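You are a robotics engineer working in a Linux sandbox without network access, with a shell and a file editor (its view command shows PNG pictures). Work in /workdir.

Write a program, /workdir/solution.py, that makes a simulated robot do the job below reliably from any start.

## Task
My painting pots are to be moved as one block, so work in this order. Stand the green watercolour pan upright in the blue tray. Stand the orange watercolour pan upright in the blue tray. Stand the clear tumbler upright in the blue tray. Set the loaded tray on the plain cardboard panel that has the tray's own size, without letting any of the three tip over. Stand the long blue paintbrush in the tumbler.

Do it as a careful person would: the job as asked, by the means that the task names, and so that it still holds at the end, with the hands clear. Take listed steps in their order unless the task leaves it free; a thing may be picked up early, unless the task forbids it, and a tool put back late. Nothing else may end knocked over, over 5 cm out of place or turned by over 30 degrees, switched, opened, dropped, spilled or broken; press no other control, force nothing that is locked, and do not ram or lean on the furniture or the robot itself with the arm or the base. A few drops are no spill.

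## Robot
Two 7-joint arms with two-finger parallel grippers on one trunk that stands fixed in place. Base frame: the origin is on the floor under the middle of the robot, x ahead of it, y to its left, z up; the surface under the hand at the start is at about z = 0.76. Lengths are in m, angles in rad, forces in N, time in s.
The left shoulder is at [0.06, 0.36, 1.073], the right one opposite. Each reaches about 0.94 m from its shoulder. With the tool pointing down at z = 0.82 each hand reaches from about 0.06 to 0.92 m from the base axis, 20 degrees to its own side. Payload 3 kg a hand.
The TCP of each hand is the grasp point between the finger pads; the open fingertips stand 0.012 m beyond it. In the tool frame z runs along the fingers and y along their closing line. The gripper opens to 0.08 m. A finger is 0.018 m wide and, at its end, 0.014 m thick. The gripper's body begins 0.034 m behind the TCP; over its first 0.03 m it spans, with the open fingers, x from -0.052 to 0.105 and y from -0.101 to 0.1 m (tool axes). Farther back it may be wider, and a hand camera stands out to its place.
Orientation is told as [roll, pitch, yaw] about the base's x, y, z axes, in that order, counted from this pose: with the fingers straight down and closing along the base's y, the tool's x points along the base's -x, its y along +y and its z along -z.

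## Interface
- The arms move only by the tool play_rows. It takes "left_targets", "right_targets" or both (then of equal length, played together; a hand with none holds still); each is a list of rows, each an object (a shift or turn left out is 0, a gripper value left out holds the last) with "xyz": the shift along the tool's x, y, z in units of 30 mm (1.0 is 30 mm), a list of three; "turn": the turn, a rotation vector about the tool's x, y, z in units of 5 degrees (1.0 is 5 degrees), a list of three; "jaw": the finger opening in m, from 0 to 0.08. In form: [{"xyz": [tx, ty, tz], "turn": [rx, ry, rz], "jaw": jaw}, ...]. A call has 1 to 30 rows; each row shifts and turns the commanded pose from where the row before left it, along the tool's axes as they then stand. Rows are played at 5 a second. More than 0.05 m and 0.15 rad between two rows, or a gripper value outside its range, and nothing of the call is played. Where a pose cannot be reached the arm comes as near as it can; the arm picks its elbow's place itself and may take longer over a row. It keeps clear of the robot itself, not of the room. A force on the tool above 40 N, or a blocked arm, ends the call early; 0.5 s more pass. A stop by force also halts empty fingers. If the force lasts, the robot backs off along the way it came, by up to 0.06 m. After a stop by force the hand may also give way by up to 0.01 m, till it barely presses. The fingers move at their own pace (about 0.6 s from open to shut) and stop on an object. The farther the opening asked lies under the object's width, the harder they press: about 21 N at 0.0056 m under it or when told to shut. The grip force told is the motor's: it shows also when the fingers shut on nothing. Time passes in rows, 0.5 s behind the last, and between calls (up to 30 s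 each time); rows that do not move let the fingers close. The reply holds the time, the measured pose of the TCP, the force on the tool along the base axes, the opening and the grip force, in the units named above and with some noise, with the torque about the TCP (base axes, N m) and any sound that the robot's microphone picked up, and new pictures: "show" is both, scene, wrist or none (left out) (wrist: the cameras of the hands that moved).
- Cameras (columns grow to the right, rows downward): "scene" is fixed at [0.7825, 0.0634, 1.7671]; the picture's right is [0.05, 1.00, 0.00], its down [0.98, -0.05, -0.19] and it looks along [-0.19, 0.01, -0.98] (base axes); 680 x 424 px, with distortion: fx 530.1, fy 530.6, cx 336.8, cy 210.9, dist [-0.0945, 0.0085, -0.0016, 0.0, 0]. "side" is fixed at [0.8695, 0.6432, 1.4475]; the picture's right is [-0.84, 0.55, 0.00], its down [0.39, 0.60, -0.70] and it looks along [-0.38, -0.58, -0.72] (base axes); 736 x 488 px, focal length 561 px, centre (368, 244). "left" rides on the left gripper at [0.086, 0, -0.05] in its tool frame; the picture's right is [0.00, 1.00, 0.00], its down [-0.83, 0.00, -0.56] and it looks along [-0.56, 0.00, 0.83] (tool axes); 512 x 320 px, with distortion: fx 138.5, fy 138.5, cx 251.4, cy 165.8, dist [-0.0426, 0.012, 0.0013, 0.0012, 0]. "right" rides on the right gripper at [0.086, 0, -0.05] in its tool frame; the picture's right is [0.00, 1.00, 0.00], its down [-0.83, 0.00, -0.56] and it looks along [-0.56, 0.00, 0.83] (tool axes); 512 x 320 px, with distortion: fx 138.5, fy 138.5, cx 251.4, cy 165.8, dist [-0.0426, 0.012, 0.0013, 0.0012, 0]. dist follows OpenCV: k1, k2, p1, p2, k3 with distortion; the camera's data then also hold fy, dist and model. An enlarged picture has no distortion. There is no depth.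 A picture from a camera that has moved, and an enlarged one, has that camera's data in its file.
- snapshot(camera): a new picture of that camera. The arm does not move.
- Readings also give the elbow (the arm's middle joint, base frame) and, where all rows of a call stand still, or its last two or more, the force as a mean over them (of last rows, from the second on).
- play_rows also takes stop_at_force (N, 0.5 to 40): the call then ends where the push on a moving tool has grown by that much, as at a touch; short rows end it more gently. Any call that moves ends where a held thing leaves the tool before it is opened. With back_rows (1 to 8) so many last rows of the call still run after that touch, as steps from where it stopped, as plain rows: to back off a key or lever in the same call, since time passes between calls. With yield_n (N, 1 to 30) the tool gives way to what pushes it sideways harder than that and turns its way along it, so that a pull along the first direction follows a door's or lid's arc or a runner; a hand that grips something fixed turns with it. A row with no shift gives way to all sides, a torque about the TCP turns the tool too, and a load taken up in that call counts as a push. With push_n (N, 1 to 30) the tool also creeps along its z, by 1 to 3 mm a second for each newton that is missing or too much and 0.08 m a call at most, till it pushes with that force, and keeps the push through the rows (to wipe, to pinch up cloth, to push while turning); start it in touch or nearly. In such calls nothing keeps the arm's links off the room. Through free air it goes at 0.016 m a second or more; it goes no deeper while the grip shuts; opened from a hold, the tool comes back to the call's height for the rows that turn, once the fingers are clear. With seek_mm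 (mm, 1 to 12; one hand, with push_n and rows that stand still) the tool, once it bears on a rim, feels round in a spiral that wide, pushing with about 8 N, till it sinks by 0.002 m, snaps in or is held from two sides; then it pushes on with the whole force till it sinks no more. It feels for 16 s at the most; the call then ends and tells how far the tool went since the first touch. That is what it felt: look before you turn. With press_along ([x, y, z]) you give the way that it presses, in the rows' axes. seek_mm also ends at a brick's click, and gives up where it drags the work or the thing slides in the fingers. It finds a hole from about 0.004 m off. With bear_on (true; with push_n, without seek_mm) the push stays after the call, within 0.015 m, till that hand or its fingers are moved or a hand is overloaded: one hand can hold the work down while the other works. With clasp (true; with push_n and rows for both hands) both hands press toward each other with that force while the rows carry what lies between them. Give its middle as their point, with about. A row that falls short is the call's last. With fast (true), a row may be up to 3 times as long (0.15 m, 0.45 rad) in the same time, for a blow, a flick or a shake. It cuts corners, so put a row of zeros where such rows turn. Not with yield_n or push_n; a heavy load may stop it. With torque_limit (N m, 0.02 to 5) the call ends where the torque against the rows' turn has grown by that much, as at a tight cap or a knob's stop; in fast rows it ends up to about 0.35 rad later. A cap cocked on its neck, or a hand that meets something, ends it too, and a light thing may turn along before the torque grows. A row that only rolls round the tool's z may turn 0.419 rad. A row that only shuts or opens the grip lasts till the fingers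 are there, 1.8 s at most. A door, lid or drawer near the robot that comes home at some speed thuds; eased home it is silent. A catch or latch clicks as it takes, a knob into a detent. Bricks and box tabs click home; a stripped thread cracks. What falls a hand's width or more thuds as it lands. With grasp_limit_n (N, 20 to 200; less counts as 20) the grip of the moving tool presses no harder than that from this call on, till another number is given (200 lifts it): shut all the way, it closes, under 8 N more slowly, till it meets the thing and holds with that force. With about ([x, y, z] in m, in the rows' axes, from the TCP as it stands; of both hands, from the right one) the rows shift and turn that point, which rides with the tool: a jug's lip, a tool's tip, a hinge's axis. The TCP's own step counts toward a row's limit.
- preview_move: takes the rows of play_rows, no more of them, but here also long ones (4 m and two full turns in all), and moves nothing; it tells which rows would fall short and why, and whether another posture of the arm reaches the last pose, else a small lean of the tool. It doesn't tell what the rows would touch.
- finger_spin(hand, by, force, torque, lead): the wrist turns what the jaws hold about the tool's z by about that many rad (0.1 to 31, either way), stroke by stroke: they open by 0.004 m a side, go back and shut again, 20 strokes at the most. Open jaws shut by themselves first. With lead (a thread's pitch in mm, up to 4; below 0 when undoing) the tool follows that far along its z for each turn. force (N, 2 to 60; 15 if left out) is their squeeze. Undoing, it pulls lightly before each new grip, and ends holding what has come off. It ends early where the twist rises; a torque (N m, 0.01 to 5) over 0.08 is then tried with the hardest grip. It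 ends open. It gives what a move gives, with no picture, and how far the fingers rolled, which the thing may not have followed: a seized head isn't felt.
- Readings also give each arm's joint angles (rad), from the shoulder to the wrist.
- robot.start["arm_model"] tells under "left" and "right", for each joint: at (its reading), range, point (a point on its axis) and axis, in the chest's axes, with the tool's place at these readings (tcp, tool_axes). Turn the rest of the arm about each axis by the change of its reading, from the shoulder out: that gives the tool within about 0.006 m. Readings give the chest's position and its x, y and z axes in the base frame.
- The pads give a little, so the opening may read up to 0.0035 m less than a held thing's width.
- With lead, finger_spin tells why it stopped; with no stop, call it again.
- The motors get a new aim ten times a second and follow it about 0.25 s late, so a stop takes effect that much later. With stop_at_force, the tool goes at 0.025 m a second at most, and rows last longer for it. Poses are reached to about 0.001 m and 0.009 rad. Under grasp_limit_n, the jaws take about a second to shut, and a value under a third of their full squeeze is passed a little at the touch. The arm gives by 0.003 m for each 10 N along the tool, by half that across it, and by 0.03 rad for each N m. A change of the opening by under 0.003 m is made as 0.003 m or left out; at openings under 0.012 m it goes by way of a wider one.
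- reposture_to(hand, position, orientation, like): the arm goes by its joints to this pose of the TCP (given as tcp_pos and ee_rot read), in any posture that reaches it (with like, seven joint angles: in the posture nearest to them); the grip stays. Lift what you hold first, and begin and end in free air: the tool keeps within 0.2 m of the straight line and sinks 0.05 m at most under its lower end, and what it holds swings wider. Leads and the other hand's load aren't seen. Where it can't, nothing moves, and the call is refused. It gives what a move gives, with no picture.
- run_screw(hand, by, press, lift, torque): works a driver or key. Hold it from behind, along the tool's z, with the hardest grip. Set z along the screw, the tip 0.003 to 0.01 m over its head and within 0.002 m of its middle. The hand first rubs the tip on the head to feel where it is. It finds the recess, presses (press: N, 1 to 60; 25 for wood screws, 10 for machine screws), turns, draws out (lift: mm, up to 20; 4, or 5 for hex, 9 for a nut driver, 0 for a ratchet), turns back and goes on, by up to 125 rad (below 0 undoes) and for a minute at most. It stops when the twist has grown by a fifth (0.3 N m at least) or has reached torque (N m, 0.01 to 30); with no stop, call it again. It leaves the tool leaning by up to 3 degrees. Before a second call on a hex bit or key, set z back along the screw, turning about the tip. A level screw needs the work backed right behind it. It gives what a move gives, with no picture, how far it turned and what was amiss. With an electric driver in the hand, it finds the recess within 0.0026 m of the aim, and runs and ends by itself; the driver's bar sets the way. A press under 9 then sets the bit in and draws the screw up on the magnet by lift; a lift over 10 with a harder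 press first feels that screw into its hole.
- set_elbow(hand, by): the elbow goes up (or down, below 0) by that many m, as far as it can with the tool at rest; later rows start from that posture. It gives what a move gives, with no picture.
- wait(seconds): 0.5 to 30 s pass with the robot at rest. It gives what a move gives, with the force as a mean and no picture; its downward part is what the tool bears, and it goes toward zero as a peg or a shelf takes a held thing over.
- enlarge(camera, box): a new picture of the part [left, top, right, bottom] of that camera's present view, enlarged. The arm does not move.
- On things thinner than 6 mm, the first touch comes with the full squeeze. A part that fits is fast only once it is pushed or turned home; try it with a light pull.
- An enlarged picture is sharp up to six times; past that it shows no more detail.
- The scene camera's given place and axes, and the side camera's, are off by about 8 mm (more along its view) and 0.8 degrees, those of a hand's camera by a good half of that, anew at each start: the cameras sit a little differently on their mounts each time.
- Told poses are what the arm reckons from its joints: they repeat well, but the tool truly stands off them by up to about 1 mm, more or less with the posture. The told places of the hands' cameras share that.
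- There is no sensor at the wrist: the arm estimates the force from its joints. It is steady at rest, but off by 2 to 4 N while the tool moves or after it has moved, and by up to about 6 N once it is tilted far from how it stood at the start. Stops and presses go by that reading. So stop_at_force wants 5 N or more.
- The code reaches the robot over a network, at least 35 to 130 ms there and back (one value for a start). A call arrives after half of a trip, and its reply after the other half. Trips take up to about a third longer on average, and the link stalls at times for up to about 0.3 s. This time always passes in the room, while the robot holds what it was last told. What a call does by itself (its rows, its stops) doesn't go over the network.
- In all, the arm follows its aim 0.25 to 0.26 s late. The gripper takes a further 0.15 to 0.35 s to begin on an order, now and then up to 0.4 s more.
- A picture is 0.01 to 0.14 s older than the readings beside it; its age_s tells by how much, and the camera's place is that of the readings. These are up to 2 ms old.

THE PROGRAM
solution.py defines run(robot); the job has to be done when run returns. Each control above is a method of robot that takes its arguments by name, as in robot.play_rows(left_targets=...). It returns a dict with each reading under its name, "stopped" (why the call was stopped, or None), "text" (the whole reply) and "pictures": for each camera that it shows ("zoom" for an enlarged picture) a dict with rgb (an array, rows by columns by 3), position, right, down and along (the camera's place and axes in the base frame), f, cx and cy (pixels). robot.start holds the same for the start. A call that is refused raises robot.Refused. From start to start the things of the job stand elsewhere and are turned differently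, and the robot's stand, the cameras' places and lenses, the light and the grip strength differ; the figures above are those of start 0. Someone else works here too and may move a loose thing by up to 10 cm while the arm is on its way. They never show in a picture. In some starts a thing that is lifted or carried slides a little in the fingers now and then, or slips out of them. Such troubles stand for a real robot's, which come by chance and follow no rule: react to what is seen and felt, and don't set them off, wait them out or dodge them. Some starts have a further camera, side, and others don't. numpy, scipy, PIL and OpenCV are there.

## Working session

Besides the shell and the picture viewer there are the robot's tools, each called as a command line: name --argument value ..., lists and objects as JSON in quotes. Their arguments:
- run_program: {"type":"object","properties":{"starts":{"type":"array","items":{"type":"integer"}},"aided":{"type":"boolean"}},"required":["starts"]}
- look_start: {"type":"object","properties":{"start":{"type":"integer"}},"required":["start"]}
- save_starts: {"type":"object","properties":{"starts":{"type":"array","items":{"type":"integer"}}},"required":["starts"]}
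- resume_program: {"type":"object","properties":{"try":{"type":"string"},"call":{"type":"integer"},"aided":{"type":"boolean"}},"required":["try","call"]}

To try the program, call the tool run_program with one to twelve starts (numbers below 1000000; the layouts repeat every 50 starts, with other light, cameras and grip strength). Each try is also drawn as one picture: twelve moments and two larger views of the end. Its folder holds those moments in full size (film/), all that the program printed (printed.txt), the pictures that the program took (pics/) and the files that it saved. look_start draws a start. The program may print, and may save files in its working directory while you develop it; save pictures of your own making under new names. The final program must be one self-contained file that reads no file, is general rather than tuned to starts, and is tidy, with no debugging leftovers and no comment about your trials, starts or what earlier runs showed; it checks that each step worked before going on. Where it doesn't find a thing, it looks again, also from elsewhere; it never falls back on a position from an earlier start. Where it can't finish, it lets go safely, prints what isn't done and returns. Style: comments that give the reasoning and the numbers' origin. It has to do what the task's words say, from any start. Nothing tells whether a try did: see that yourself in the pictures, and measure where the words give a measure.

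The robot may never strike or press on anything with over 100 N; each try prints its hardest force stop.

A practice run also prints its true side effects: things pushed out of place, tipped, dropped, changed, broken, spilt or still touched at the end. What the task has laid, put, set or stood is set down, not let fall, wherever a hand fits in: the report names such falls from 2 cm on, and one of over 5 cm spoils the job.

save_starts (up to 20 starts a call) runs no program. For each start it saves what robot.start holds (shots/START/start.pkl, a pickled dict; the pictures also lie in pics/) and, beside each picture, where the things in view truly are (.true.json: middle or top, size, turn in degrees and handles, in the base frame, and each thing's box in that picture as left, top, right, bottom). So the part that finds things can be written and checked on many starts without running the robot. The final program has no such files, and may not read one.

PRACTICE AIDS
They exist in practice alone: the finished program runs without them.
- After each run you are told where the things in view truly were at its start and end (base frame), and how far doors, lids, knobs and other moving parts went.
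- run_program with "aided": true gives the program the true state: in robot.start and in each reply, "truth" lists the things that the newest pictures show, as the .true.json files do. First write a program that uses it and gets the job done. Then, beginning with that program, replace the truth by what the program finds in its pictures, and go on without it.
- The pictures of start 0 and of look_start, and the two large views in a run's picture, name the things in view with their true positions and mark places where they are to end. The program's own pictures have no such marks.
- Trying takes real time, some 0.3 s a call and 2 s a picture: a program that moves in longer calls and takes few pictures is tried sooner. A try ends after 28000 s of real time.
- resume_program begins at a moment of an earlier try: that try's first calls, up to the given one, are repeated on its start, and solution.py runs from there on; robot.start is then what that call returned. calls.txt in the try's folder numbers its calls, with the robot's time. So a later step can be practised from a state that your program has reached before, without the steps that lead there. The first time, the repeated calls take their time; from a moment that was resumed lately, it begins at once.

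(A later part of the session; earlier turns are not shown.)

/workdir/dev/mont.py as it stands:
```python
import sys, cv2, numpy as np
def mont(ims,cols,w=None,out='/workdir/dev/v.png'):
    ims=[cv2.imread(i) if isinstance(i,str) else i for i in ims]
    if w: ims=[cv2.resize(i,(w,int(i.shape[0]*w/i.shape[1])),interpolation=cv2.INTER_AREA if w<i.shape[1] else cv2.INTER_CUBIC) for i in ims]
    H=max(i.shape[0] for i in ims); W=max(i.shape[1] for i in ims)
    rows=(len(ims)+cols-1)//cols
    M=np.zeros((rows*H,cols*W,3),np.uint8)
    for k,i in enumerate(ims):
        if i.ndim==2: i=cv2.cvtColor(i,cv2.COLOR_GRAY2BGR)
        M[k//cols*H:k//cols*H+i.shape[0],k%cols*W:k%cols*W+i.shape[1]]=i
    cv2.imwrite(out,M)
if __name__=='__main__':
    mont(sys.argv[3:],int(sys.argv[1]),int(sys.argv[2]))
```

run_program --starts '[1038,1039,1040,1041,1042,1043,1044,1045,1046,1047,1048,1049]' --aided false

```text
start 1038: the program ran to its end; ended at 260 s after 153 calls; force stops 0; side effects: none; picture: runs/030_start1038/film.png
truly, at the start (base frame, m): green watercolour pan middle [0.684, 0.242, 0.769], turned -88.0 degrees; parts tray top [0.678, 0.067, 0.764], turned 176.0 degrees; orange watercolour pan middle [0.525, 0.387, 0.769], turned 94.0 degrees; tumbler middle [0.644, -0.045, 0.802], turned 153.0 degrees; parts tray middle [0.678, 0.067, 0.775], turned 176.0 degrees; cardboard panel top [0.665, -0.207, 0.763], turned 28.0 degrees; art brush middle [0.538, 0.068, 0.765], turned 106.0 degrees; water glass top [0.644, -0.045, 0.772], turned 153.0 degrees; cardboard panel middle [0.665, -0.207, 0.761], turned 28.0 degrees; cardboard cash card middle [0.8, 0.285, 0.761], turned -95.0 degrees; cardboard strip middle [0.805, 0.39, 0.761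], turned -2.0 degrees; cardboard trimming middle [0.778, -0.02, 0.761], turned -82.0 degrees; short craft stick middle [0.855, -0.215, 0.761], turned 0.0 degrees; card banknote middle [0.805, 0.505, 0.76], turned -86.0 degrees; cardboard cash card middle [0.815, 0.175, 0.761], turned -82.0 degrees; cardboard trimming middle [0.785, 0.055, 0.761], turned -102.0 degrees
truly, at the end (base frame, m): green watercolour pan middle [0.703, -0.181, 0.776], turned 120.0 degrees; parts tray top [0.665, -0.207, 0.767], turned 28.0 degrees; orange watercolour pan middle [0.681, -0.221, 0.776], turned -58.0 degrees; tumbler middle [0.626, -0.213, 0.809], turned 2.0 degrees; parts tray middle [0.665, -0.207, 0.778], turned 28.0 degrees; cardboard panel top [0.665, -0.207, 0.763], turned 28.0 degrees; art brush middle [0.664, -0.212, 0.873], turned 1.0 degrees; water glass top [0.626, -0.213, 0.779], turned 2.0 degrees
truly, parts that move: front note roller turns from 0 (shut) to 360 (open) degrees: 0 at the start, 0 to 0 on the way, 0 at the end; springy stick end turns from 0 (shut) to 12 (open) degrees: -0 at the start, -0 to -0 on the way, -0 at the end; confirm push button slides from 0 (shut) to 2 (open) mm: -0 at the start, -0 to -0 on the way, -0 at the end
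Now surveying the table
Now standing the green pan in the tray
Now standing the orange pan in the tray
Now standing the tumbler in the tray
Now setting the tray on the panel
Now standing the brush in the tumbler
Done.

start 1039: the program ran to its end; ended at 307 s after 189 calls; force stops 0; side effects: none; picture: runs/030_start1039/film.png
truly, at the start (base frame, m): green watercolour pan middle [0.723, 0.344, 0.769], turned 79.0 degrees; parts tray top [0.661, 0.062, 0.764], turned 98.0 degrees; orange watercolour pan middle [0.56, 0.265, 0.769], turned 90.0 degrees; tumbler middle [0.648, -0.234, 0.802], turned 119.0 degrees; parts tray middle [0.661, 0.062, 0.775], turned 98.0 degrees; cardboard panel top [0.575, -0.402, 0.763], turned 74.0 degrees; art brush middle [0.53, -0.13, 0.765], turned 82.0 degrees; water glass top [0.648, -0.234, 0.772], turned 119.0 degrees; cardboard panel middle [0.575, -0.402, 0.761], turned 74.0 degrees; cardboard cash card middle [0.8, 0.235, 0.761], turned -95.0 degrees; cardboard cash card middle [0.815, 0.125, 0.761], turned -82.0 degrees; glue rod middle [0.827, -0.345, 0.763], turned -92.0 degrees; short craft stick middle [0.855, -0.265, 0.761], turned 0.0 degrees; glue rod middle [0.829, -0.37, 0.763], turned -89.0 degrees
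truly, at the end (base frame, m): green watercolour pan middle [0.583, -0.357, 0.776], turned 56.0 degrees; parts tray top [0.575, -0.401, 0.767], turned 74.0 degrees; orange watercolour pan middle [0.595, -0.401, 0.776], turned 64.0 degrees; tumbler middle [0.554, -0.435, 0.809], turned 97.0 degrees; parts tray middle [0.575, -0.401, 0.778], turned 74.0 degrees; cardboard panel top [0.575, -0.402, 0.763], turned 74.0 degrees; art brush middle [0.533, -0.403, 0.873], turned 123.0 degrees; water glass top [0.554, -0.435, 0.779], turned 97.0 degrees; cardboard panel middle [0.575, -0.402, 0.761], turned 74.0 degrees
truly, parts that move: front note roller turns from 0 (shut) to 360 (open) degrees: 0 at the start, 0 to 0 on the way, 0 at the end; springy stick end turns from 0 (shut) to 12 (open) degrees: -0 at the start, -0 to -0 on the way, -0 at the end; note flap turns from 0 (shut) to 140 (open) degrees: -0 at the start, -0 to -0 on the way, -0 at the end
Now surveying the table
Now standing the green pan in the tray
Now standing the orange pan in the tray
Now standing the tumbler in the tray
Now setting the tray on the panel
Now standing the brush in the tumbler
Now standing the brush in the tumbler
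Done.

start 1040: the program ran to its end; ended at 322 s after 193 calls; force stops 0; side effects: none; picture: runs/030_start1040/film.png
truly, at the start (base frame, m): green watercolour pan middle [0.602, 0.214, 0.769], turned -90.0 degrees; parts tray top [0.684, 0.328, 0.764], turned 9.0 degrees; orange watercolour pan middle [0.768, 0.202, 0.769], turned -170.0 degrees; tumbler middle [0.682, -0.005, 0.802], turned -156.0 degrees; parts tray middle [0.684, 0.328, 0.775], turned 9.0 degrees; cardboard panel top [0.602, -0.38, 0.763], turned -45.0 degrees; art brush middle [0.58, -0.034, 0.765], turned 85.0 degrees; water glass top [0.682, -0.005, 0.772], turned -156.0 degrees; cardboard panel middle [0.602, -0.38, 0.761], turned -45.0 degrees
truly, at the end (base frame, m): green watercolour pan middle [0.637, -0.409, 0.776], turned 81.0 degrees; parts tray top [0.602, -0.38, 0.767], turned -45.0 degrees; orange watercolour pan middle [0.59, -0.4, 0.776], turned 1.0 degrees; tumbler middle [0.585, -0.345, 0.809], turned 16.0 degrees; parts tray middle [0.602, -0.38, 0.778], turned -45.0 degrees; cardboard panel top [0.602, -0.38, 0.763], turned -45.0 degrees; art brush middle [0.617, -0.367, 0.873], turned -33.0 degrees; water glass top [0.585, -0.345, 0.779], turned 16.0 degrees; cardboard panel middle [0.602, -0.38, 0.761], turned -45.0 degrees
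truly, parts that move: springy stick end turns from 0 (shut) to 12 (open) degrees: -0 at the start, -0 to -0 on the way, -0 at the end; front note roller turns from 0 (shut) to 360 (open) degrees: 0 at the start, 0 to 0 on the way, 0 at the end
Now surveying the table
Now standing the green pan in the tray
Now standing the green pan in the tray
Now standing the orange pan in the tray
Now standing the tumbler in the tray
Now setting the tray on the panel
Now standing the brush in the tumbler
Done.

start 1041: the program ran to its end; ended at 298 s after 191 calls; force stops 0; side effects: none; picture: runs/030_start1041/film.png
truly, at the start (base frame, m): green watercolour pan middle [0.664, 0.412, 0.769], turned 90.0 degrees; parts tray top [0.602, 0.022, 0.764], turned -94.0 degrees; orange watercolour pan middle [0.625, 0.238, 0.769], turned 170.0 degrees; tumbler middle [0.59, -0.127, 0.802], turned -47.0 degrees; parts tray middle [0.602, 0.022, 0.775], turned -94.0 degrees; cardboard panel top [0.626, -0.429, 0.763], turned -87.0 degrees; art brush middle [0.51, -0.029, 0.765], turned 98.0 degrees; water glass top [0.59, -0.127, 0.772], turned -47.0 degrees; short craft stick middle [0.805, -0.215, 0.761], turned 0.0 degrees; glue rod middle [0.777, -0.295, 0.763], turned -92.0 degrees; cardboard trimming middle [0.728, -0.02, 0.761], turned -82.0 degrees; short bamboo peg middle [0.8, -0.245, 0.762], turned -8.0 degrees; cardboard cash card middle [0.765, 0.175, 0.761], turned -82.0 degrees; cardboard cash card middle [0.75, 0.285, 0.761], turned -95.0 degrees; glue rod middle [0.779, -0.32, 0.763], turned -89.0 degrees; springy stick end middle [0.819, -0.215, 0.761], turned to -0.0 degrees (shut 0.0, open 12.0)
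truly, at the end (base frame, m): green watercolour pan middle [0.62, -0.385, 0.776], turned 99.0 degrees; parts tray top [0.626, -0.43, 0.767], turned -87.0 degrees; orange watercolour pan middle [0.649, -0.423, 0.776], turned 179.0 degrees; tumbler middle [0.618, -0.467, 0.809], turned -39.0 degrees; parts tray middle [0.626, -0.43, 0.778], turned -87.0 degrees; cardboard panel top [0.626, -0.429, 0.763], turned -87.0 degrees; art brush middle [0.62, -0.429, 0.873], turned 89.0 degrees; water glass top [0.618, -0.467, 0.779], turned -39.0 degrees; cardboard panel middle [0.626, -0.429, 0.761], turned -87.0 degrees
truly, parts that move: springy stick end turns from 0 (shut) to 12 (open) degrees: -0 at the start, -0 to -0 on the way, -0 at the end; confirm push button slides from 0 (shut) to 2 (open) mm: -0 at the start, -0 to -0 on the way, -0 at the end; note flap turns from 0 (shut) to 140 (open) degrees: -0 at the start, -0 to -0 on the way, -0 at the end
Now surveying the table
Now standing the green pan in the tray
Now standing the orange pan in the tray
Now standing the tumbler in the tray
Now setting the tray on the panel
Now standing the brush in the tumbler
Now standing the brush in the tumbler
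Done.

start 1042: the program ran to its end; ended at 292 s after 180 calls; force stops 0; side effects: none; picture: runs/030_start1042/film.png
truly, at the start (base frame, m): green watercolour pan middle [0.506, 0.254, 0.769], turned -93.0 degrees; parts tray top [0.669, 0.045, 0.764], turned -19.0 degrees; orange watercolour pan middle [0.659, 0.235, 0.769], turned 95.0 degrees; tumbler middle [0.711, -0.247, 0.802], turned 96.0 degrees; parts tray middle [0.669, 0.045, 0.775], turned -19.0 degrees; cardboard panel top [0.555, -0.213, 0.763], turned -157.0 degrees; art brush middle [0.504, 0.04, 0.765], turned -92.0 degrees; water glass top [0.711, -0.247, 0.772], turned 96.0 degrees; cardboard panel middle [0.555, -0.213, 0.761], turned -157.0 degrees; cardboard trimming middle [0.778, -0.07, 0.761], turned -82.0 degrees; short craft stick middle [0.855, -0.265, 0.761], turned 0.0 degrees; glue rod middle [0.827, -0.345, 0.763], turned -92.0 degrees; short bamboo peg middle [0.85, -0.295, 0.762], turned -8.0 degrees; glue rod middle [0.829, -0.37, 0.763], turned -89.0 degrees; springy stick end middle [0.869, -0.265, 0.761], turned to -0.0 degrees (shut 0.0, open 12.0); cardboard trimming middle [0.785, 0.005, 0.761], turned -102.0 degrees
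truly, at the end (base frame, m): green watercolour pan middle [0.554, -0.194, 0.776], turned -51.0 degrees; parts tray top [0.556, -0.214, 0.767], turned 23.0 degrees; orange watercolour pan middle [0.6, -0.2, 0.776], turned 142.0 degrees; tumbler middle [0.526, -0.238, 0.809], turned 142.0 degrees; parts tray middle [0.556, -0.214, 0.778], turned 23.0 degrees; cardboard panel top [0.555, -0.213, 0.763], turned -157.0 degrees; art brush middle [0.526, -0.277, 0.873], turned -89.0 degrees; water glass top [0.526, -0.238, 0.779], turned 142.0 degrees; cardboard panel middle [0.555, -0.213, 0.761], turned -157.0 degrees
truly, parts that move: springy stick end turns from 0 (shut) to 12 (open) degrees: -0 at the start, -0 to -0 on the way, -0 at the end; front note roller turns from 0 (shut) to 360 (open) degrees: 0 at the start, 0 to 0 on the way, 0 at the end
Now surveying the table
Now standing the green pan in the tray
Now standing the orange pan in the tray
Now standing the tumbler in the tray
Now setting the tray on the panel
Now standing the brush in the tumbler
Trouble: the brush has slid
Now finding the brush
Now standing the brush in the tumbler
Done.

start 1043: the program ran to its end; ended at 312 s after 196 calls; force stops 0; side effects: none; picture: runs/030_start1043/film.png
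truly, at the start (base frame, m): green watercolour pan middle [0.664, 0.383, 0.769], turned -82.0 degrees; parts tray top [0.716, 0.052, 0.764], turned -116.0 degrees; orange watercolour pan middle [0.668, 0.276, 0.769], turned -88.0 degrees; tumbler middle [0.606, -0.166, 0.802], turned -117.0 degrees; parts tray middle [0.716, 0.052, 0.775], turned -116.0 degrees; cardboard panel top [0.728, -0.298, 0.763], turned 85.0 degrees; art brush middle [0.681, 0.225, 0.765], turned 177.0 degrees; water glass top [0.606, -0.166, 0.772], turned -117.0 degrees; cardboard panel middle [0.728, -0.298, 0.761], turned 85.0 degrees; cardboard cash card middle [0.85, 0.335, 0.761], turned -95.0 degrees; cardboard cash card middle [0.865, 0.225, 0.761], turned -82.0 degrees; cardboard trimming middle [0.835, 0.105, 0.761], turned -102.0 degrees; cardboard trimming middle [0.87, 0.135, 0.761], turned -55.0 degrees; cardboard trimming middle [0.828, 0.03, 0.761], turned -82.0 degrees; cardboard strip middle [0.855, 0.44, 0.761], turned -2.0 degrees; short craft stick middle [0.905, -0.165, 0.761], turned 0.0 degrees
truly, at the end (base frame, m): green watercolour pan middle [0.751, -0.296, 0.776], turned -82.0 degrees; parts tray top [0.728, -0.299, 0.767], turned -95.0 degrees; orange watercolour pan middle [0.729, -0.254, 0.776], turned -87.0 degrees; tumbler middle [0.713, -0.336, 0.809], turned -116.0 degrees; parts tray middle [0.728, -0.299, 0.778], turned -95.0 degrees; cardboard panel top [0.728, -0.298, 0.763], turned 85.0 degrees; art brush middle [0.711, -0.374, 0.873], turned -91.0 degrees; water glass top [0.713, -0.336, 0.779], turned -116.0 degrees
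truly, parts that move: springy stick end turns from 0 (shut) to 12 (open) degrees: -0 at the start, -0 to -0 on the way, -0 at the end
Now surveying the table
Now standing the green pan in the tray
Now standing the green pan in the tray
Now standing the orange pan in the tray
Now standing the tumbler in the tray
Now setting the tray on the panel
Now standing the brush in the tumbler
Now standing the brush in the tumbler
Done.

start 1044: the program ran to its end; ended at 244 s after 153 calls; force stops 0; side effects: none; picture: runs/030_start1044/film.png
truly, at the start (base frame, m): green watercolour pan middle [0.656, 0.487, 0.769], turned -174.0 degrees; parts tray top [0.712, 0.146, 0.764], turned -88.0 degrees; orange watercolour pan middle [0.653, 0.324, 0.769], turned -179.0 degrees; tumbler middle [0.672, -0.134, 0.802], turned -4.0 degrees; parts tray middle [0.712, 0.146, 0.775], turned -88.0 degrees; cardboard panel top [0.624, -0.285, 0.763], turned -173.0 degrees; art brush middle [0.499, -0.036, 0.765], turned -87.0 degrees; water glass top [0.672, -0.134, 0.772], turned -4.0 degrees; cardboard panel middle [0.624, -0.285, 0.761], turned -173.0 degrees; short craft stick middle [0.855, -0.215, 0.761], turned 0.0 degrees; cardboard trimming middle [0.778, -0.02, 0.761], turned -82.0 degrees; glue rod middle [0.827, -0.295, 0.763], turned -92.0 degrees; short bamboo peg middle [0.85, -0.245, 0.762], turned -8.0 degrees; glue rod middle [0.829, -0.32, 0.763], turned -89.0 degrees; springy stick end middle [0.869, -0.215, 0.761], turned to -0.0 degrees (shut 0.0, open 12.0); cardboard cash card middle [0.8, 0.285, 0.761], turned -95.0 degrees
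truly, at the end (base frame, m): green watercolour pan middle [0.575, -0.286, 0.776], turned 99.0 degrees; parts tray top [0.623, -0.284, 0.767], turned -172.0 degrees; orange watercolour pan middle [0.619, -0.306, 0.776], turned 93.0 degrees; tumbler middle [0.656, -0.268, 0.809], turned -92.0 degrees; parts tray middle [0.623, -0.284, 0.778], turned -172.0 degrees; cardboard panel top [0.624, -0.285, 0.763], turned -173.0 degrees; art brush middle [0.653, -0.306, 0.873], turned -93.0 degrees; water glass top [0.656, -0.268, 0.779], turned -92.0 degrees; cardboard panel middle [0.624, -0.285, 0.761], turned -173.0 degrees
truly, parts that move: springy stick end turns from 0 (shut) to 12 (open) degrees: -0 at the start, -0 to -0 on the way, -0 at the end; front note roller turns from 0 (shut) to 360 (open) degrees: 0 at the start, 0 to 0 on the way, 0 at the end; note flap turns from 0 (shut) to 140 (open) degrees: -0 at the start, -0 to -0 on the way, -0 at the end
Now surveying the table
Now standing the green pan in the tray
Now standing the orange pan in the tray
Now standing the tumbler in the tray
Now setting the tray on the panel
Now standing the brush in the tumbler
Done.

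start 1045: the program ran to its end; ended at 256 s after 157 calls; force stops 0; side effects: none; picture: runs/030_start1045/film.png
truly, at the start (base frame, m): green watercolour pan middle [0.65, 0.417, 0.769], turned -5.0 degrees; parts tray top [0.69, 0.15, 0.764], turned 0.0 degrees; orange watercolour pan middle [0.673, 0.242, 0.769], turned -3.0 degrees; tumbler middle [0.691, 0.018, 0.802], turned -62.0 degrees; parts tray middle [0.69, 0.15, 0.775], turned 0.0 degrees; cardboard panel top [0.604, -0.277, 0.763], turned -120.0 degrees; art brush middle [0.549, 0.036, 0.765], turned 68.0 degrees; water glass top [0.691, 0.018, 0.772], turned -62.0 degrees; cardboard panel middle [0.604, -0.277, 0.761], turned -120.0 degrees; glue rod middle [0.827, -0.245, 0.763], turned -92.0 degrees; short craft stick middle [0.855, -0.165, 0.761], turned 0.0 degrees; glue rod middle [0.829, -0.27, 0.763], turned -89.0 degrees; short bamboo peg middle [0.85, -0.195, 0.762], turned -8.0 degrees; cardboard trimming middle [0.778, 0.03, 0.761], turned -82.0 degrees; springy stick end middle [0.869, -0.165, 0.761], turned to -0.0 degrees (shut 0.0, open 12.0); sanding block middle [0.795, -0.42, 0.775], turned -88.0 degrees
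truly, at the end (base frame, m): green watercolour pan middle [0.622, -0.236, 0.776], turned -124.0 degrees; parts tray top [0.603, -0.278, 0.767], turned -120.0 degrees; orange watercolour pan middle [0.624, -0.281, 0.776], turned -123.0 degrees; tumbler middle [0.574, -0.302, 0.809], turned 177.0 degrees; parts tray middle [0.603, -0.278, 0.778], turned -120.0 degrees; cardboard panel top [0.604, -0.277, 0.763], turned -120.0 degrees; art brush middle [0.611, -0.311, 0.873], turned -13.0 degrees; water glass top [0.574, -0.302, 0.779], turned 177.0 degrees; cardboard panel middle [0.604, -0.277, 0.761], turned -120.0 degrees
truly, parts that move: springy stick end turns from 0 (shut) to 12 (open) degrees: -0 at the start, -0 to -0 on the way, -0 at the end; glue gun trigger slides from 0 (shut) to 9 (open) mm: -0 at the start, -0 to -0 on the way, -0 at the end
Now surveying the table
Now standing the green pan in the tray
Now standing the orange pan in the tray
Now standing the tumbler in the tray
Now setting the tray on the panel
Now standing the brush in the tumbler
Done.

start 1046: the program ran to its end; ended at 288 s after 173 calls; force stops 0; side effects: none; picture: runs/030_start1046/film.png
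truly, at the start (base frame, m): green watercolour pan middle [0.627, 0.436, 0.769], turned 11.0 degrees; parts tray top [0.679, 0.174, 0.764], turned 46.0 degrees; orange watercolour pan middle [0.58, 0.33, 0.769], turned -90.0 degrees; tumbler middle [0.714, -0.236, 0.802], turned -10.0 degrees; parts tray middle [0.679, 0.174, 0.775], turned 46.0 degrees; cardboard panel top [0.637, -0.397, 0.763], turned -150.0 degrees; art brush middle [0.557, 0.139, 0.765], turned -85.0 degrees; water glass top [0.714, -0.236, 0.772], turned -10.0 degrees; cardboard panel middle [0.637, -0.397, 0.761], turned -150.0 degrees; glue rod middle [0.827, -0.245, 0.763], turned -92.0 degrees; glue rod middle [0.829, -0.27, 0.763], turned -89.0 degrees; sanding block middle [0.795, -0.42, 0.775], turned -88.0 degrees; short craft stick middle [0.855, -0.165, 0.761], turned 0.0 degrees; short bamboo peg middle [0.85, -0.195, 0.762], turned -8.0 degrees; springy stick end middle [0.869, -0.165, 0.761], turned to -0.0 degrees (shut 0.0, open 12.0); glue rod middle [0.928, -0.365, 0.844], turned 86.0 degrees
truly, at the end (base frame, m): green watercolour pan middle [0.673, -0.372, 0.776], turned 18.0 degrees; parts tray top [0.637, -0.398, 0.767], turned 30.0 degrees; orange watercolour pan middle [0.653, -0.414, 0.776], turned -84.0 degrees; tumbler middle [0.599, -0.405, 0.809], turned -4.0 degrees; parts tray middle [0.637, -0.398, 0.778], turned 30.0 degrees; cardboard panel top [0.637, -0.397, 0.763], turned -150.0 degrees; art brush middle [0.603, -0.443, 0.873], turned -85.0 degrees; water glass top [0.599, -0.405, 0.779], turned -4.0 degrees; cardboard panel middle [0.637, -0.397, 0.761], turned -150.0 degrees
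truly, parts that move: springy stick end turns from 0 (shut) to 12 (open) degrees: -0 at the start, -0 to -0 on the way, -0 at the end; note flap turns from 0 (shut) to 140 (open) degrees: -0 at the start, -0 to -0 on the way, -0 at the end; glue gun trigger slides from 0 (shut) to 9 (open) mm: -0 at the start, -0 to -0 on the way, -0 at the end
Now surveying the table
Now standing the green pan in the tray
Now standing the green pan in the tray
Now standing the orange pan in the tray
Now standing the tumbler in the tray
Now setting the tray on the panel
Now standing the brush in the tumbler
Done.

start 1047: the program ran to its end; ended at 313 s after 187 calls; force stops 0; side effects: none; picture: runs/030_start1047/film.png
truly, at the start (base frame, m): green watercolour pan middle [0.648, 0.23, 0.769], turned 176.0 degrees; parts tray top [0.681, 0.076, 0.764], turned 111.0 degrees; orange watercolour pan middle [0.706, 0.367, 0.769], turned 96.0 degrees; tumbler middle [0.704, -0.244, 0.802], turned 137.0 degrees; parts tray middle [0.681, 0.076, 0.775], turned 111.0 degrees; cardboard panel top [0.662, -0.53, 0.763], turned 74.0 degrees; art brush middle [0.578, -0.186, 0.765], turned 80.0 degrees; water glass top [0.704, -0.244, 0.772], turned 137.0 degrees; cardboard cash card middle [0.8, 0.235, 0.761], turned -95.0 degrees; cardboard strip middle [0.805, 0.34, 0.761], turned -2.0 degrees; cardboard cash card middle [0.815, 0.125, 0.761], turned -82.0 degrees; card banknote middle [0.805, 0.455, 0.76], turned -86.0 degrees; cardboard trimming middle [0.82, 0.035, 0.761], turned -55.0 degrees; cardboard trimming middle [0.785, 0.005, 0.761], turned -102.0 degrees; blank cardboard key middle [0.882, 0.098, 0.761], turned -98.0 degrees; cardboard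 panel middle [0.662, -0.53, 0.761], turned 74.0 degrees
truly, at the end (base frame, m): green watercolour pan middle [0.668, -0.485, 0.776], turned 138.0 degrees; parts tray top [0.661, -0.53, 0.767], turned 74.0 degrees; orange watercolour pan middle [0.685, -0.529, 0.776], turned 63.0 degrees; tumbler middle [0.64, -0.563, 0.809], turned 102.0 degrees; parts tray middle [0.661, -0.53, 0.778], turned 74.0 degrees; cardboard panel top [0.662, -0.53, 0.763], turned 74.0 degrees; art brush middle [0.664, -0.533, 0.873], turned 51.0 degrees; water glass top [0.64, -0.563, 0.779], turned 102.0 degrees; cardboard panel middle [0.662, -0.53, 0.761], turned 74.0 degrees
truly, parts that move: front note roller turns from 0 (shut) to 360 (open) degrees: 0 at the start, 0 to 0 on the way, 0 at the end; springy stick end turns from 0 (shut) to 12 (open) degrees: -0 at the start, -0 to -0 on the way, -0 at the end; confirm push button slides from 0 (shut) to 2 (open) mm: -0 at the start, -0 to -0 on the way, -0 at the end; glue gun trigger slides from 0 (shut) to 9 (open) mm: -0 at the start, -0 to -0 on the way, -0 at the end; glue gun switch slides from 0 (shut) to 7 (open) mm: -0 at the start, -0 to -0 on the way, -0 at the end
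Now surveying the table
Now standing the green pan in the tray
Now standing the orange pan in the tray
Now standing the tumbler in the tray
Now setting the tray on the panel
Now standing the brush in the tumbler
Now standing the brush in the tumbler
Done.

start 1048: the program ran to its end; ended at 273 s after 174 calls; force stops 0; side effects: none; picture: runs/030_start1048/film.png
truly, at the start (base frame, m): green watercolour pan middle [0.473, 0.389, 0.769], turned 92.0 degrees; parts tray top [0.63, 0.119, 0.764], turned 50.0 degrees; orange watercolour pan middle [0.572, 0.432, 0.769], turned -171.0 degrees; tumbler middle [0.612, -0.047, 0.802], turned 117.0 degrees; parts tray middle [0.63, 0.119, 0.775], turned 50.0 degrees; cardboard panel top [0.504, -0.241, 0.763], turned -128.0 degrees; art brush middle [0.5, 0.05, 0.765], turned -90.0 degrees; water glass top [0.612, -0.047, 0.772], turned 117.0 degrees; cardboard trimming middle [0.728, -0.02, 0.761], turned -82.0 degrees; short craft stick middle [0.805, -0.215, 0.761], turned 0.0 degrees; short bamboo peg middle [0.8, -0.245, 0.762], turned -8.0 degrees; springy stick end middle [0.819, -0.215, 0.761], turned to -0.0 degrees (shut 0.0, open 12.0); confirm key middle [0.84, -0.071, 0.761], turned -61.0 degrees; cardboard panel middle [0.504, -0.241, 0.761], turned -128.0 degrees; glue rod middle [0.777, -0.295, 0.763], turned -92.0 degrees; cardboard trimming middle [0.735, 0.055, 0.761], turned -102.0 degrees
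truly, at the end (base frame, m): green watercolour pan middle [0.529, -0.201, 0.776], turned 96.0 degrees; parts tray top [0.504, -0.24, 0.767], turned 52.0 degrees; orange watercolour pan middle [0.524, -0.25, 0.776], turned -167.0 degrees; tumbler middle [0.471, -0.266, 0.809], turned 119.0 degrees; parts tray middle [0.504, -0.24, 0.778], turned 52.0 degrees; cardboard panel top [0.504, -0.241, 0.763], turned -128.0 degrees; art brush middle [0.475, -0.304, 0.873], turned -85.0 degrees; water glass top [0.471, -0.266, 0.779], turned 119.0 degrees; cardboard panel middle [0.504, -0.241, 0.761], turned -128.0 degrees
truly, parts that move: springy stick end turns from 0 (shut) to 12 (open) degrees: -0 at the start, -0 to -0 on the way, -0 at the end; confirm push button slides from 0 (shut) to 2 (open) mm: -0 at the start, -0 to -0 on the way, -0 at the end
Now surveying the table
Now standing the green pan in the tray
Now standing the orange pan in the tray
Now standing the tumbler in the tray
Now setting the tray on the panel
Trouble: the tray has slid far
Now finding the tray
Now finding the green pan
Now finding the orange pan
Now finding the tumbler
Now setting the tray on the panel
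Now standing the brush in the tumbler
Done.

start 1049: the program ran to its end; ended at 307 s after 185 calls; force stops 0; side effects: none; picture: runs/030_start1049/film.png
truly, at the start (base frame, m): green watercolour pan middle [0.733, 0.256, 0.769], turned 2.0 degrees; parts tray top [0.719, 0.094, 0.764], turned 93.0 degrees; orange watercolour pan middle [0.633, 0.523, 0.769], turned -98.0 degrees; tumbler middle [0.65, -0.05, 0.802], turned 99.0 degrees; parts tray middle [0.719, 0.094, 0.775], turned 93.0 degrees; cardboard panel top [0.648, -0.424, 0.763], turned 53.0 degrees; art brush middle [0.556, 0.123, 0.765], turned 75.0 degrees; water glass top [0.65, -0.05, 0.772], turned 99.0 degrees; cardboard panel middle [0.648, -0.424, 0.761], turned 53.0 degrees; cardboard cash card middle [0.8, 0.285, 0.761], turned -95.0 degrees; cardboard strip middle [0.805, 0.39, 0.761], turned -2.0 degrees; cardboard trimming middle [0.778, -0.02, 0.761], turned -82.0 degrees; short craft stick middle [0.855, -0.215, 0.761], turned 0.0 degrees; glue rod middle [0.827, -0.295, 0.763], turned -92.0 degrees; cardboard cash card middle [0.815, 0.175, 0.761], turned -82.0 degrees; card banknote middle [0.805, 0.505, 0.76], turned -86.0 degrees
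truly, at the end (base frame, m): green watercolour pan middle [0.68, -0.388, 0.776], turned 142.0 degrees; parts tray top [0.649, -0.423, 0.767], turned -127.0 degrees; orange watercolour pan middle [0.636, -0.406, 0.776], turned 40.0 degrees; tumbler middle [0.635, -0.458, 0.809], turned -124.0 degrees; parts tray middle [0.649, -0.423, 0.778], turned -127.0 degrees; cardboard panel top [0.648, -0.424, 0.763], turned 53.0 degrees; art brush middle [0.654, -0.491, 0.873], turned -60.0 degrees; water glass top [0.635, -0.458, 0.779], turned -124.0 degrees; cardboard panel middle [0.648, -0.424, 0.761], turned 53.0 degrees
truly, parts that move: confirm push button slides from 0 (shut) to 2 (open) mm: -0 at the start, -0 to -0 on the way, -0 at the end; front note roller turns from 0 (shut) to 360 (open) degrees: 0 at the start, 0 to 0 on the way, 0 at the end; springy stick end turns from 0 (shut) to 12 (open) degrees: -0 at the start, -0 to -0 on the way, -0 at the end; note flap turns from 0 (shut) to 140 (open) degrees: -0 at the start, -0 to -0 on the way, -0 at the end; glue gun trigger slides from 0 (shut) to 9 (open) mm: -0 at the start, -0 to -0 on the way, -0 at the end; glue gun switch slides from 0 (shut) to 7 (open) mm: -0 at the start, -0 to -0 on the way, -0 at the end
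Now surveying the table
Now standing the green pan in the tray
Now standing the orange pan in the tray
Now standing the tumbler in the tray
Now setting the tray on the panel
Now standing the brush in the tumbler
Now standing the brush in the tumbler
Done.
```

```bash
cd /workdir; ls runs/030_start1047/film; python3 - <<'E'
import glob,cv2,sys; sys.path.insert(0,'dev')
from mont import mont
ims=[]
for d in sorted(glob.glob('runs/030_start*')):
    im=cv2.imread(sorted(glob.glob(d+'/pics/*.png'))[-2]); im=cv2.resize(im,(400,250),interpolation=cv2.INTER_AREA)
    cv2.putText(im,d[-4:],(4,18),0,0.6,(0,255,255),2); ims.append(im)
mont(ims,4)
E
md5sum solution.py runs/030_start1047/solution.py; grep -nE "open\(|pickle|truth|import " solution.py
```

```text
00_0s.png
01_22s.png
02_60s.png
03_79s.png
04_98s.png
05_120s.png
06_138s.png
07_168s.png
08_204s.png
09_249s.png
10_279s.png
11_313s.png
9aefdaaa903a11aebd24a47ceb4891a2  solution.py
9aefdaaa903a11aebd24a47ceb4891a2  runs/030_start1047/solution.py
9:import collections
10:import functools
11:import itertools
12:import operator
14:import cv2
15:import numpy as np
16:from scipy.optimize import least_squares, minimize
17:from scipy.spatial import cKDTree
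18:from scipy.spatial.transform import Rotation
```

View /workdir/dev/v.png

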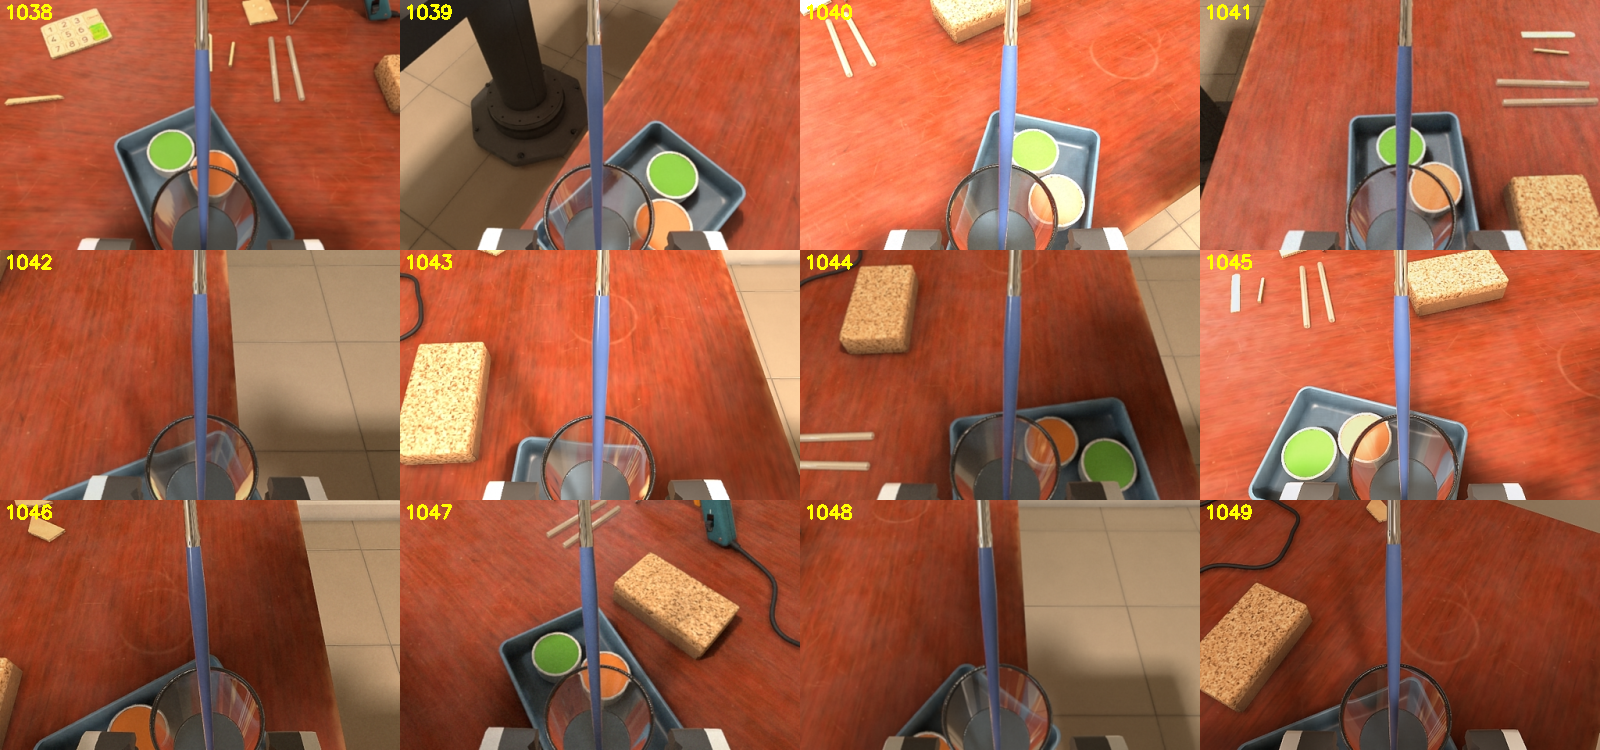

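View /workdir/runs/030_start1047/film.png

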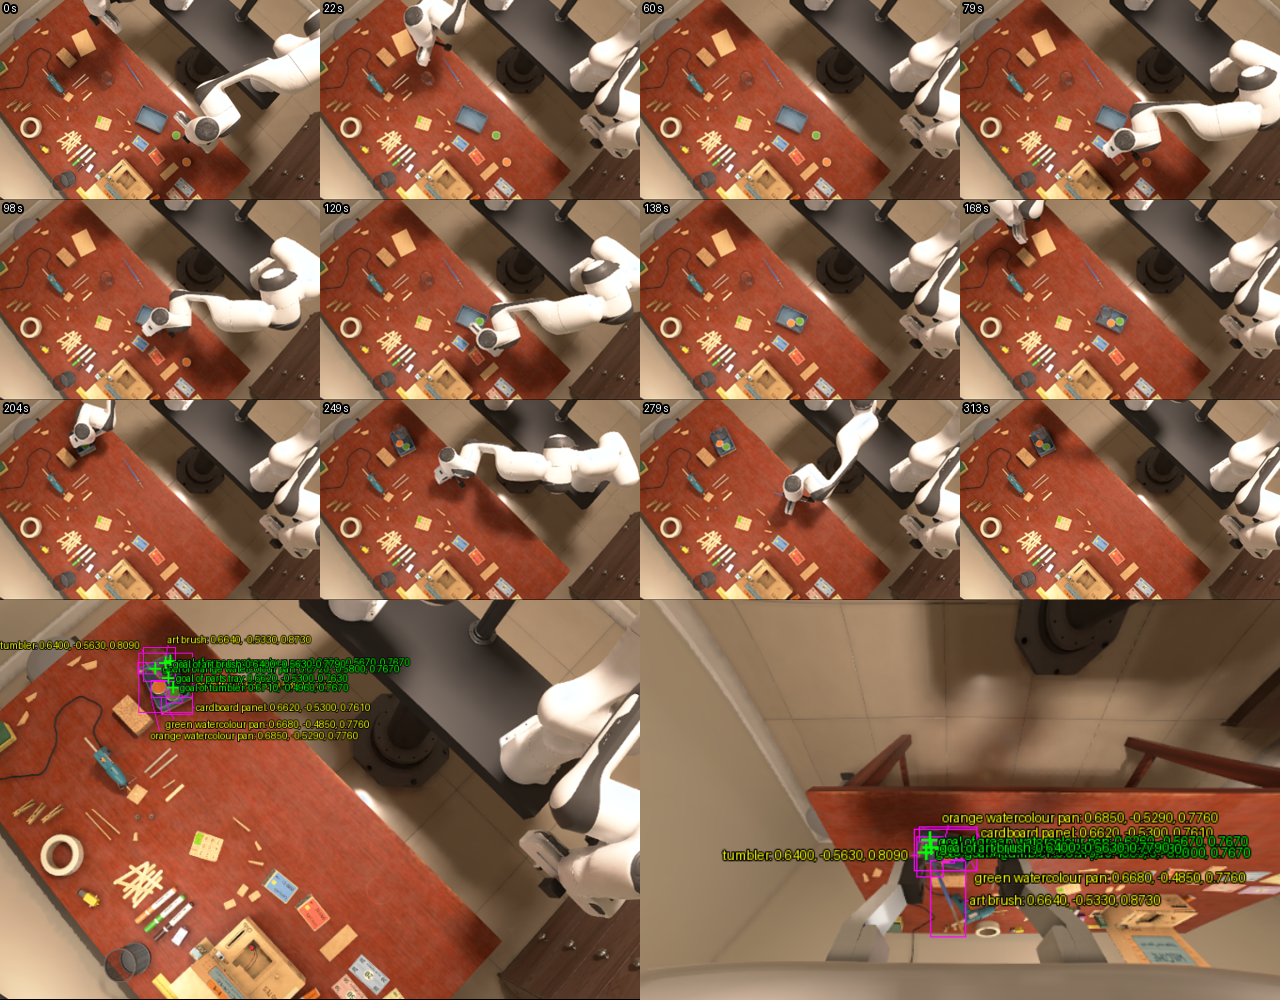

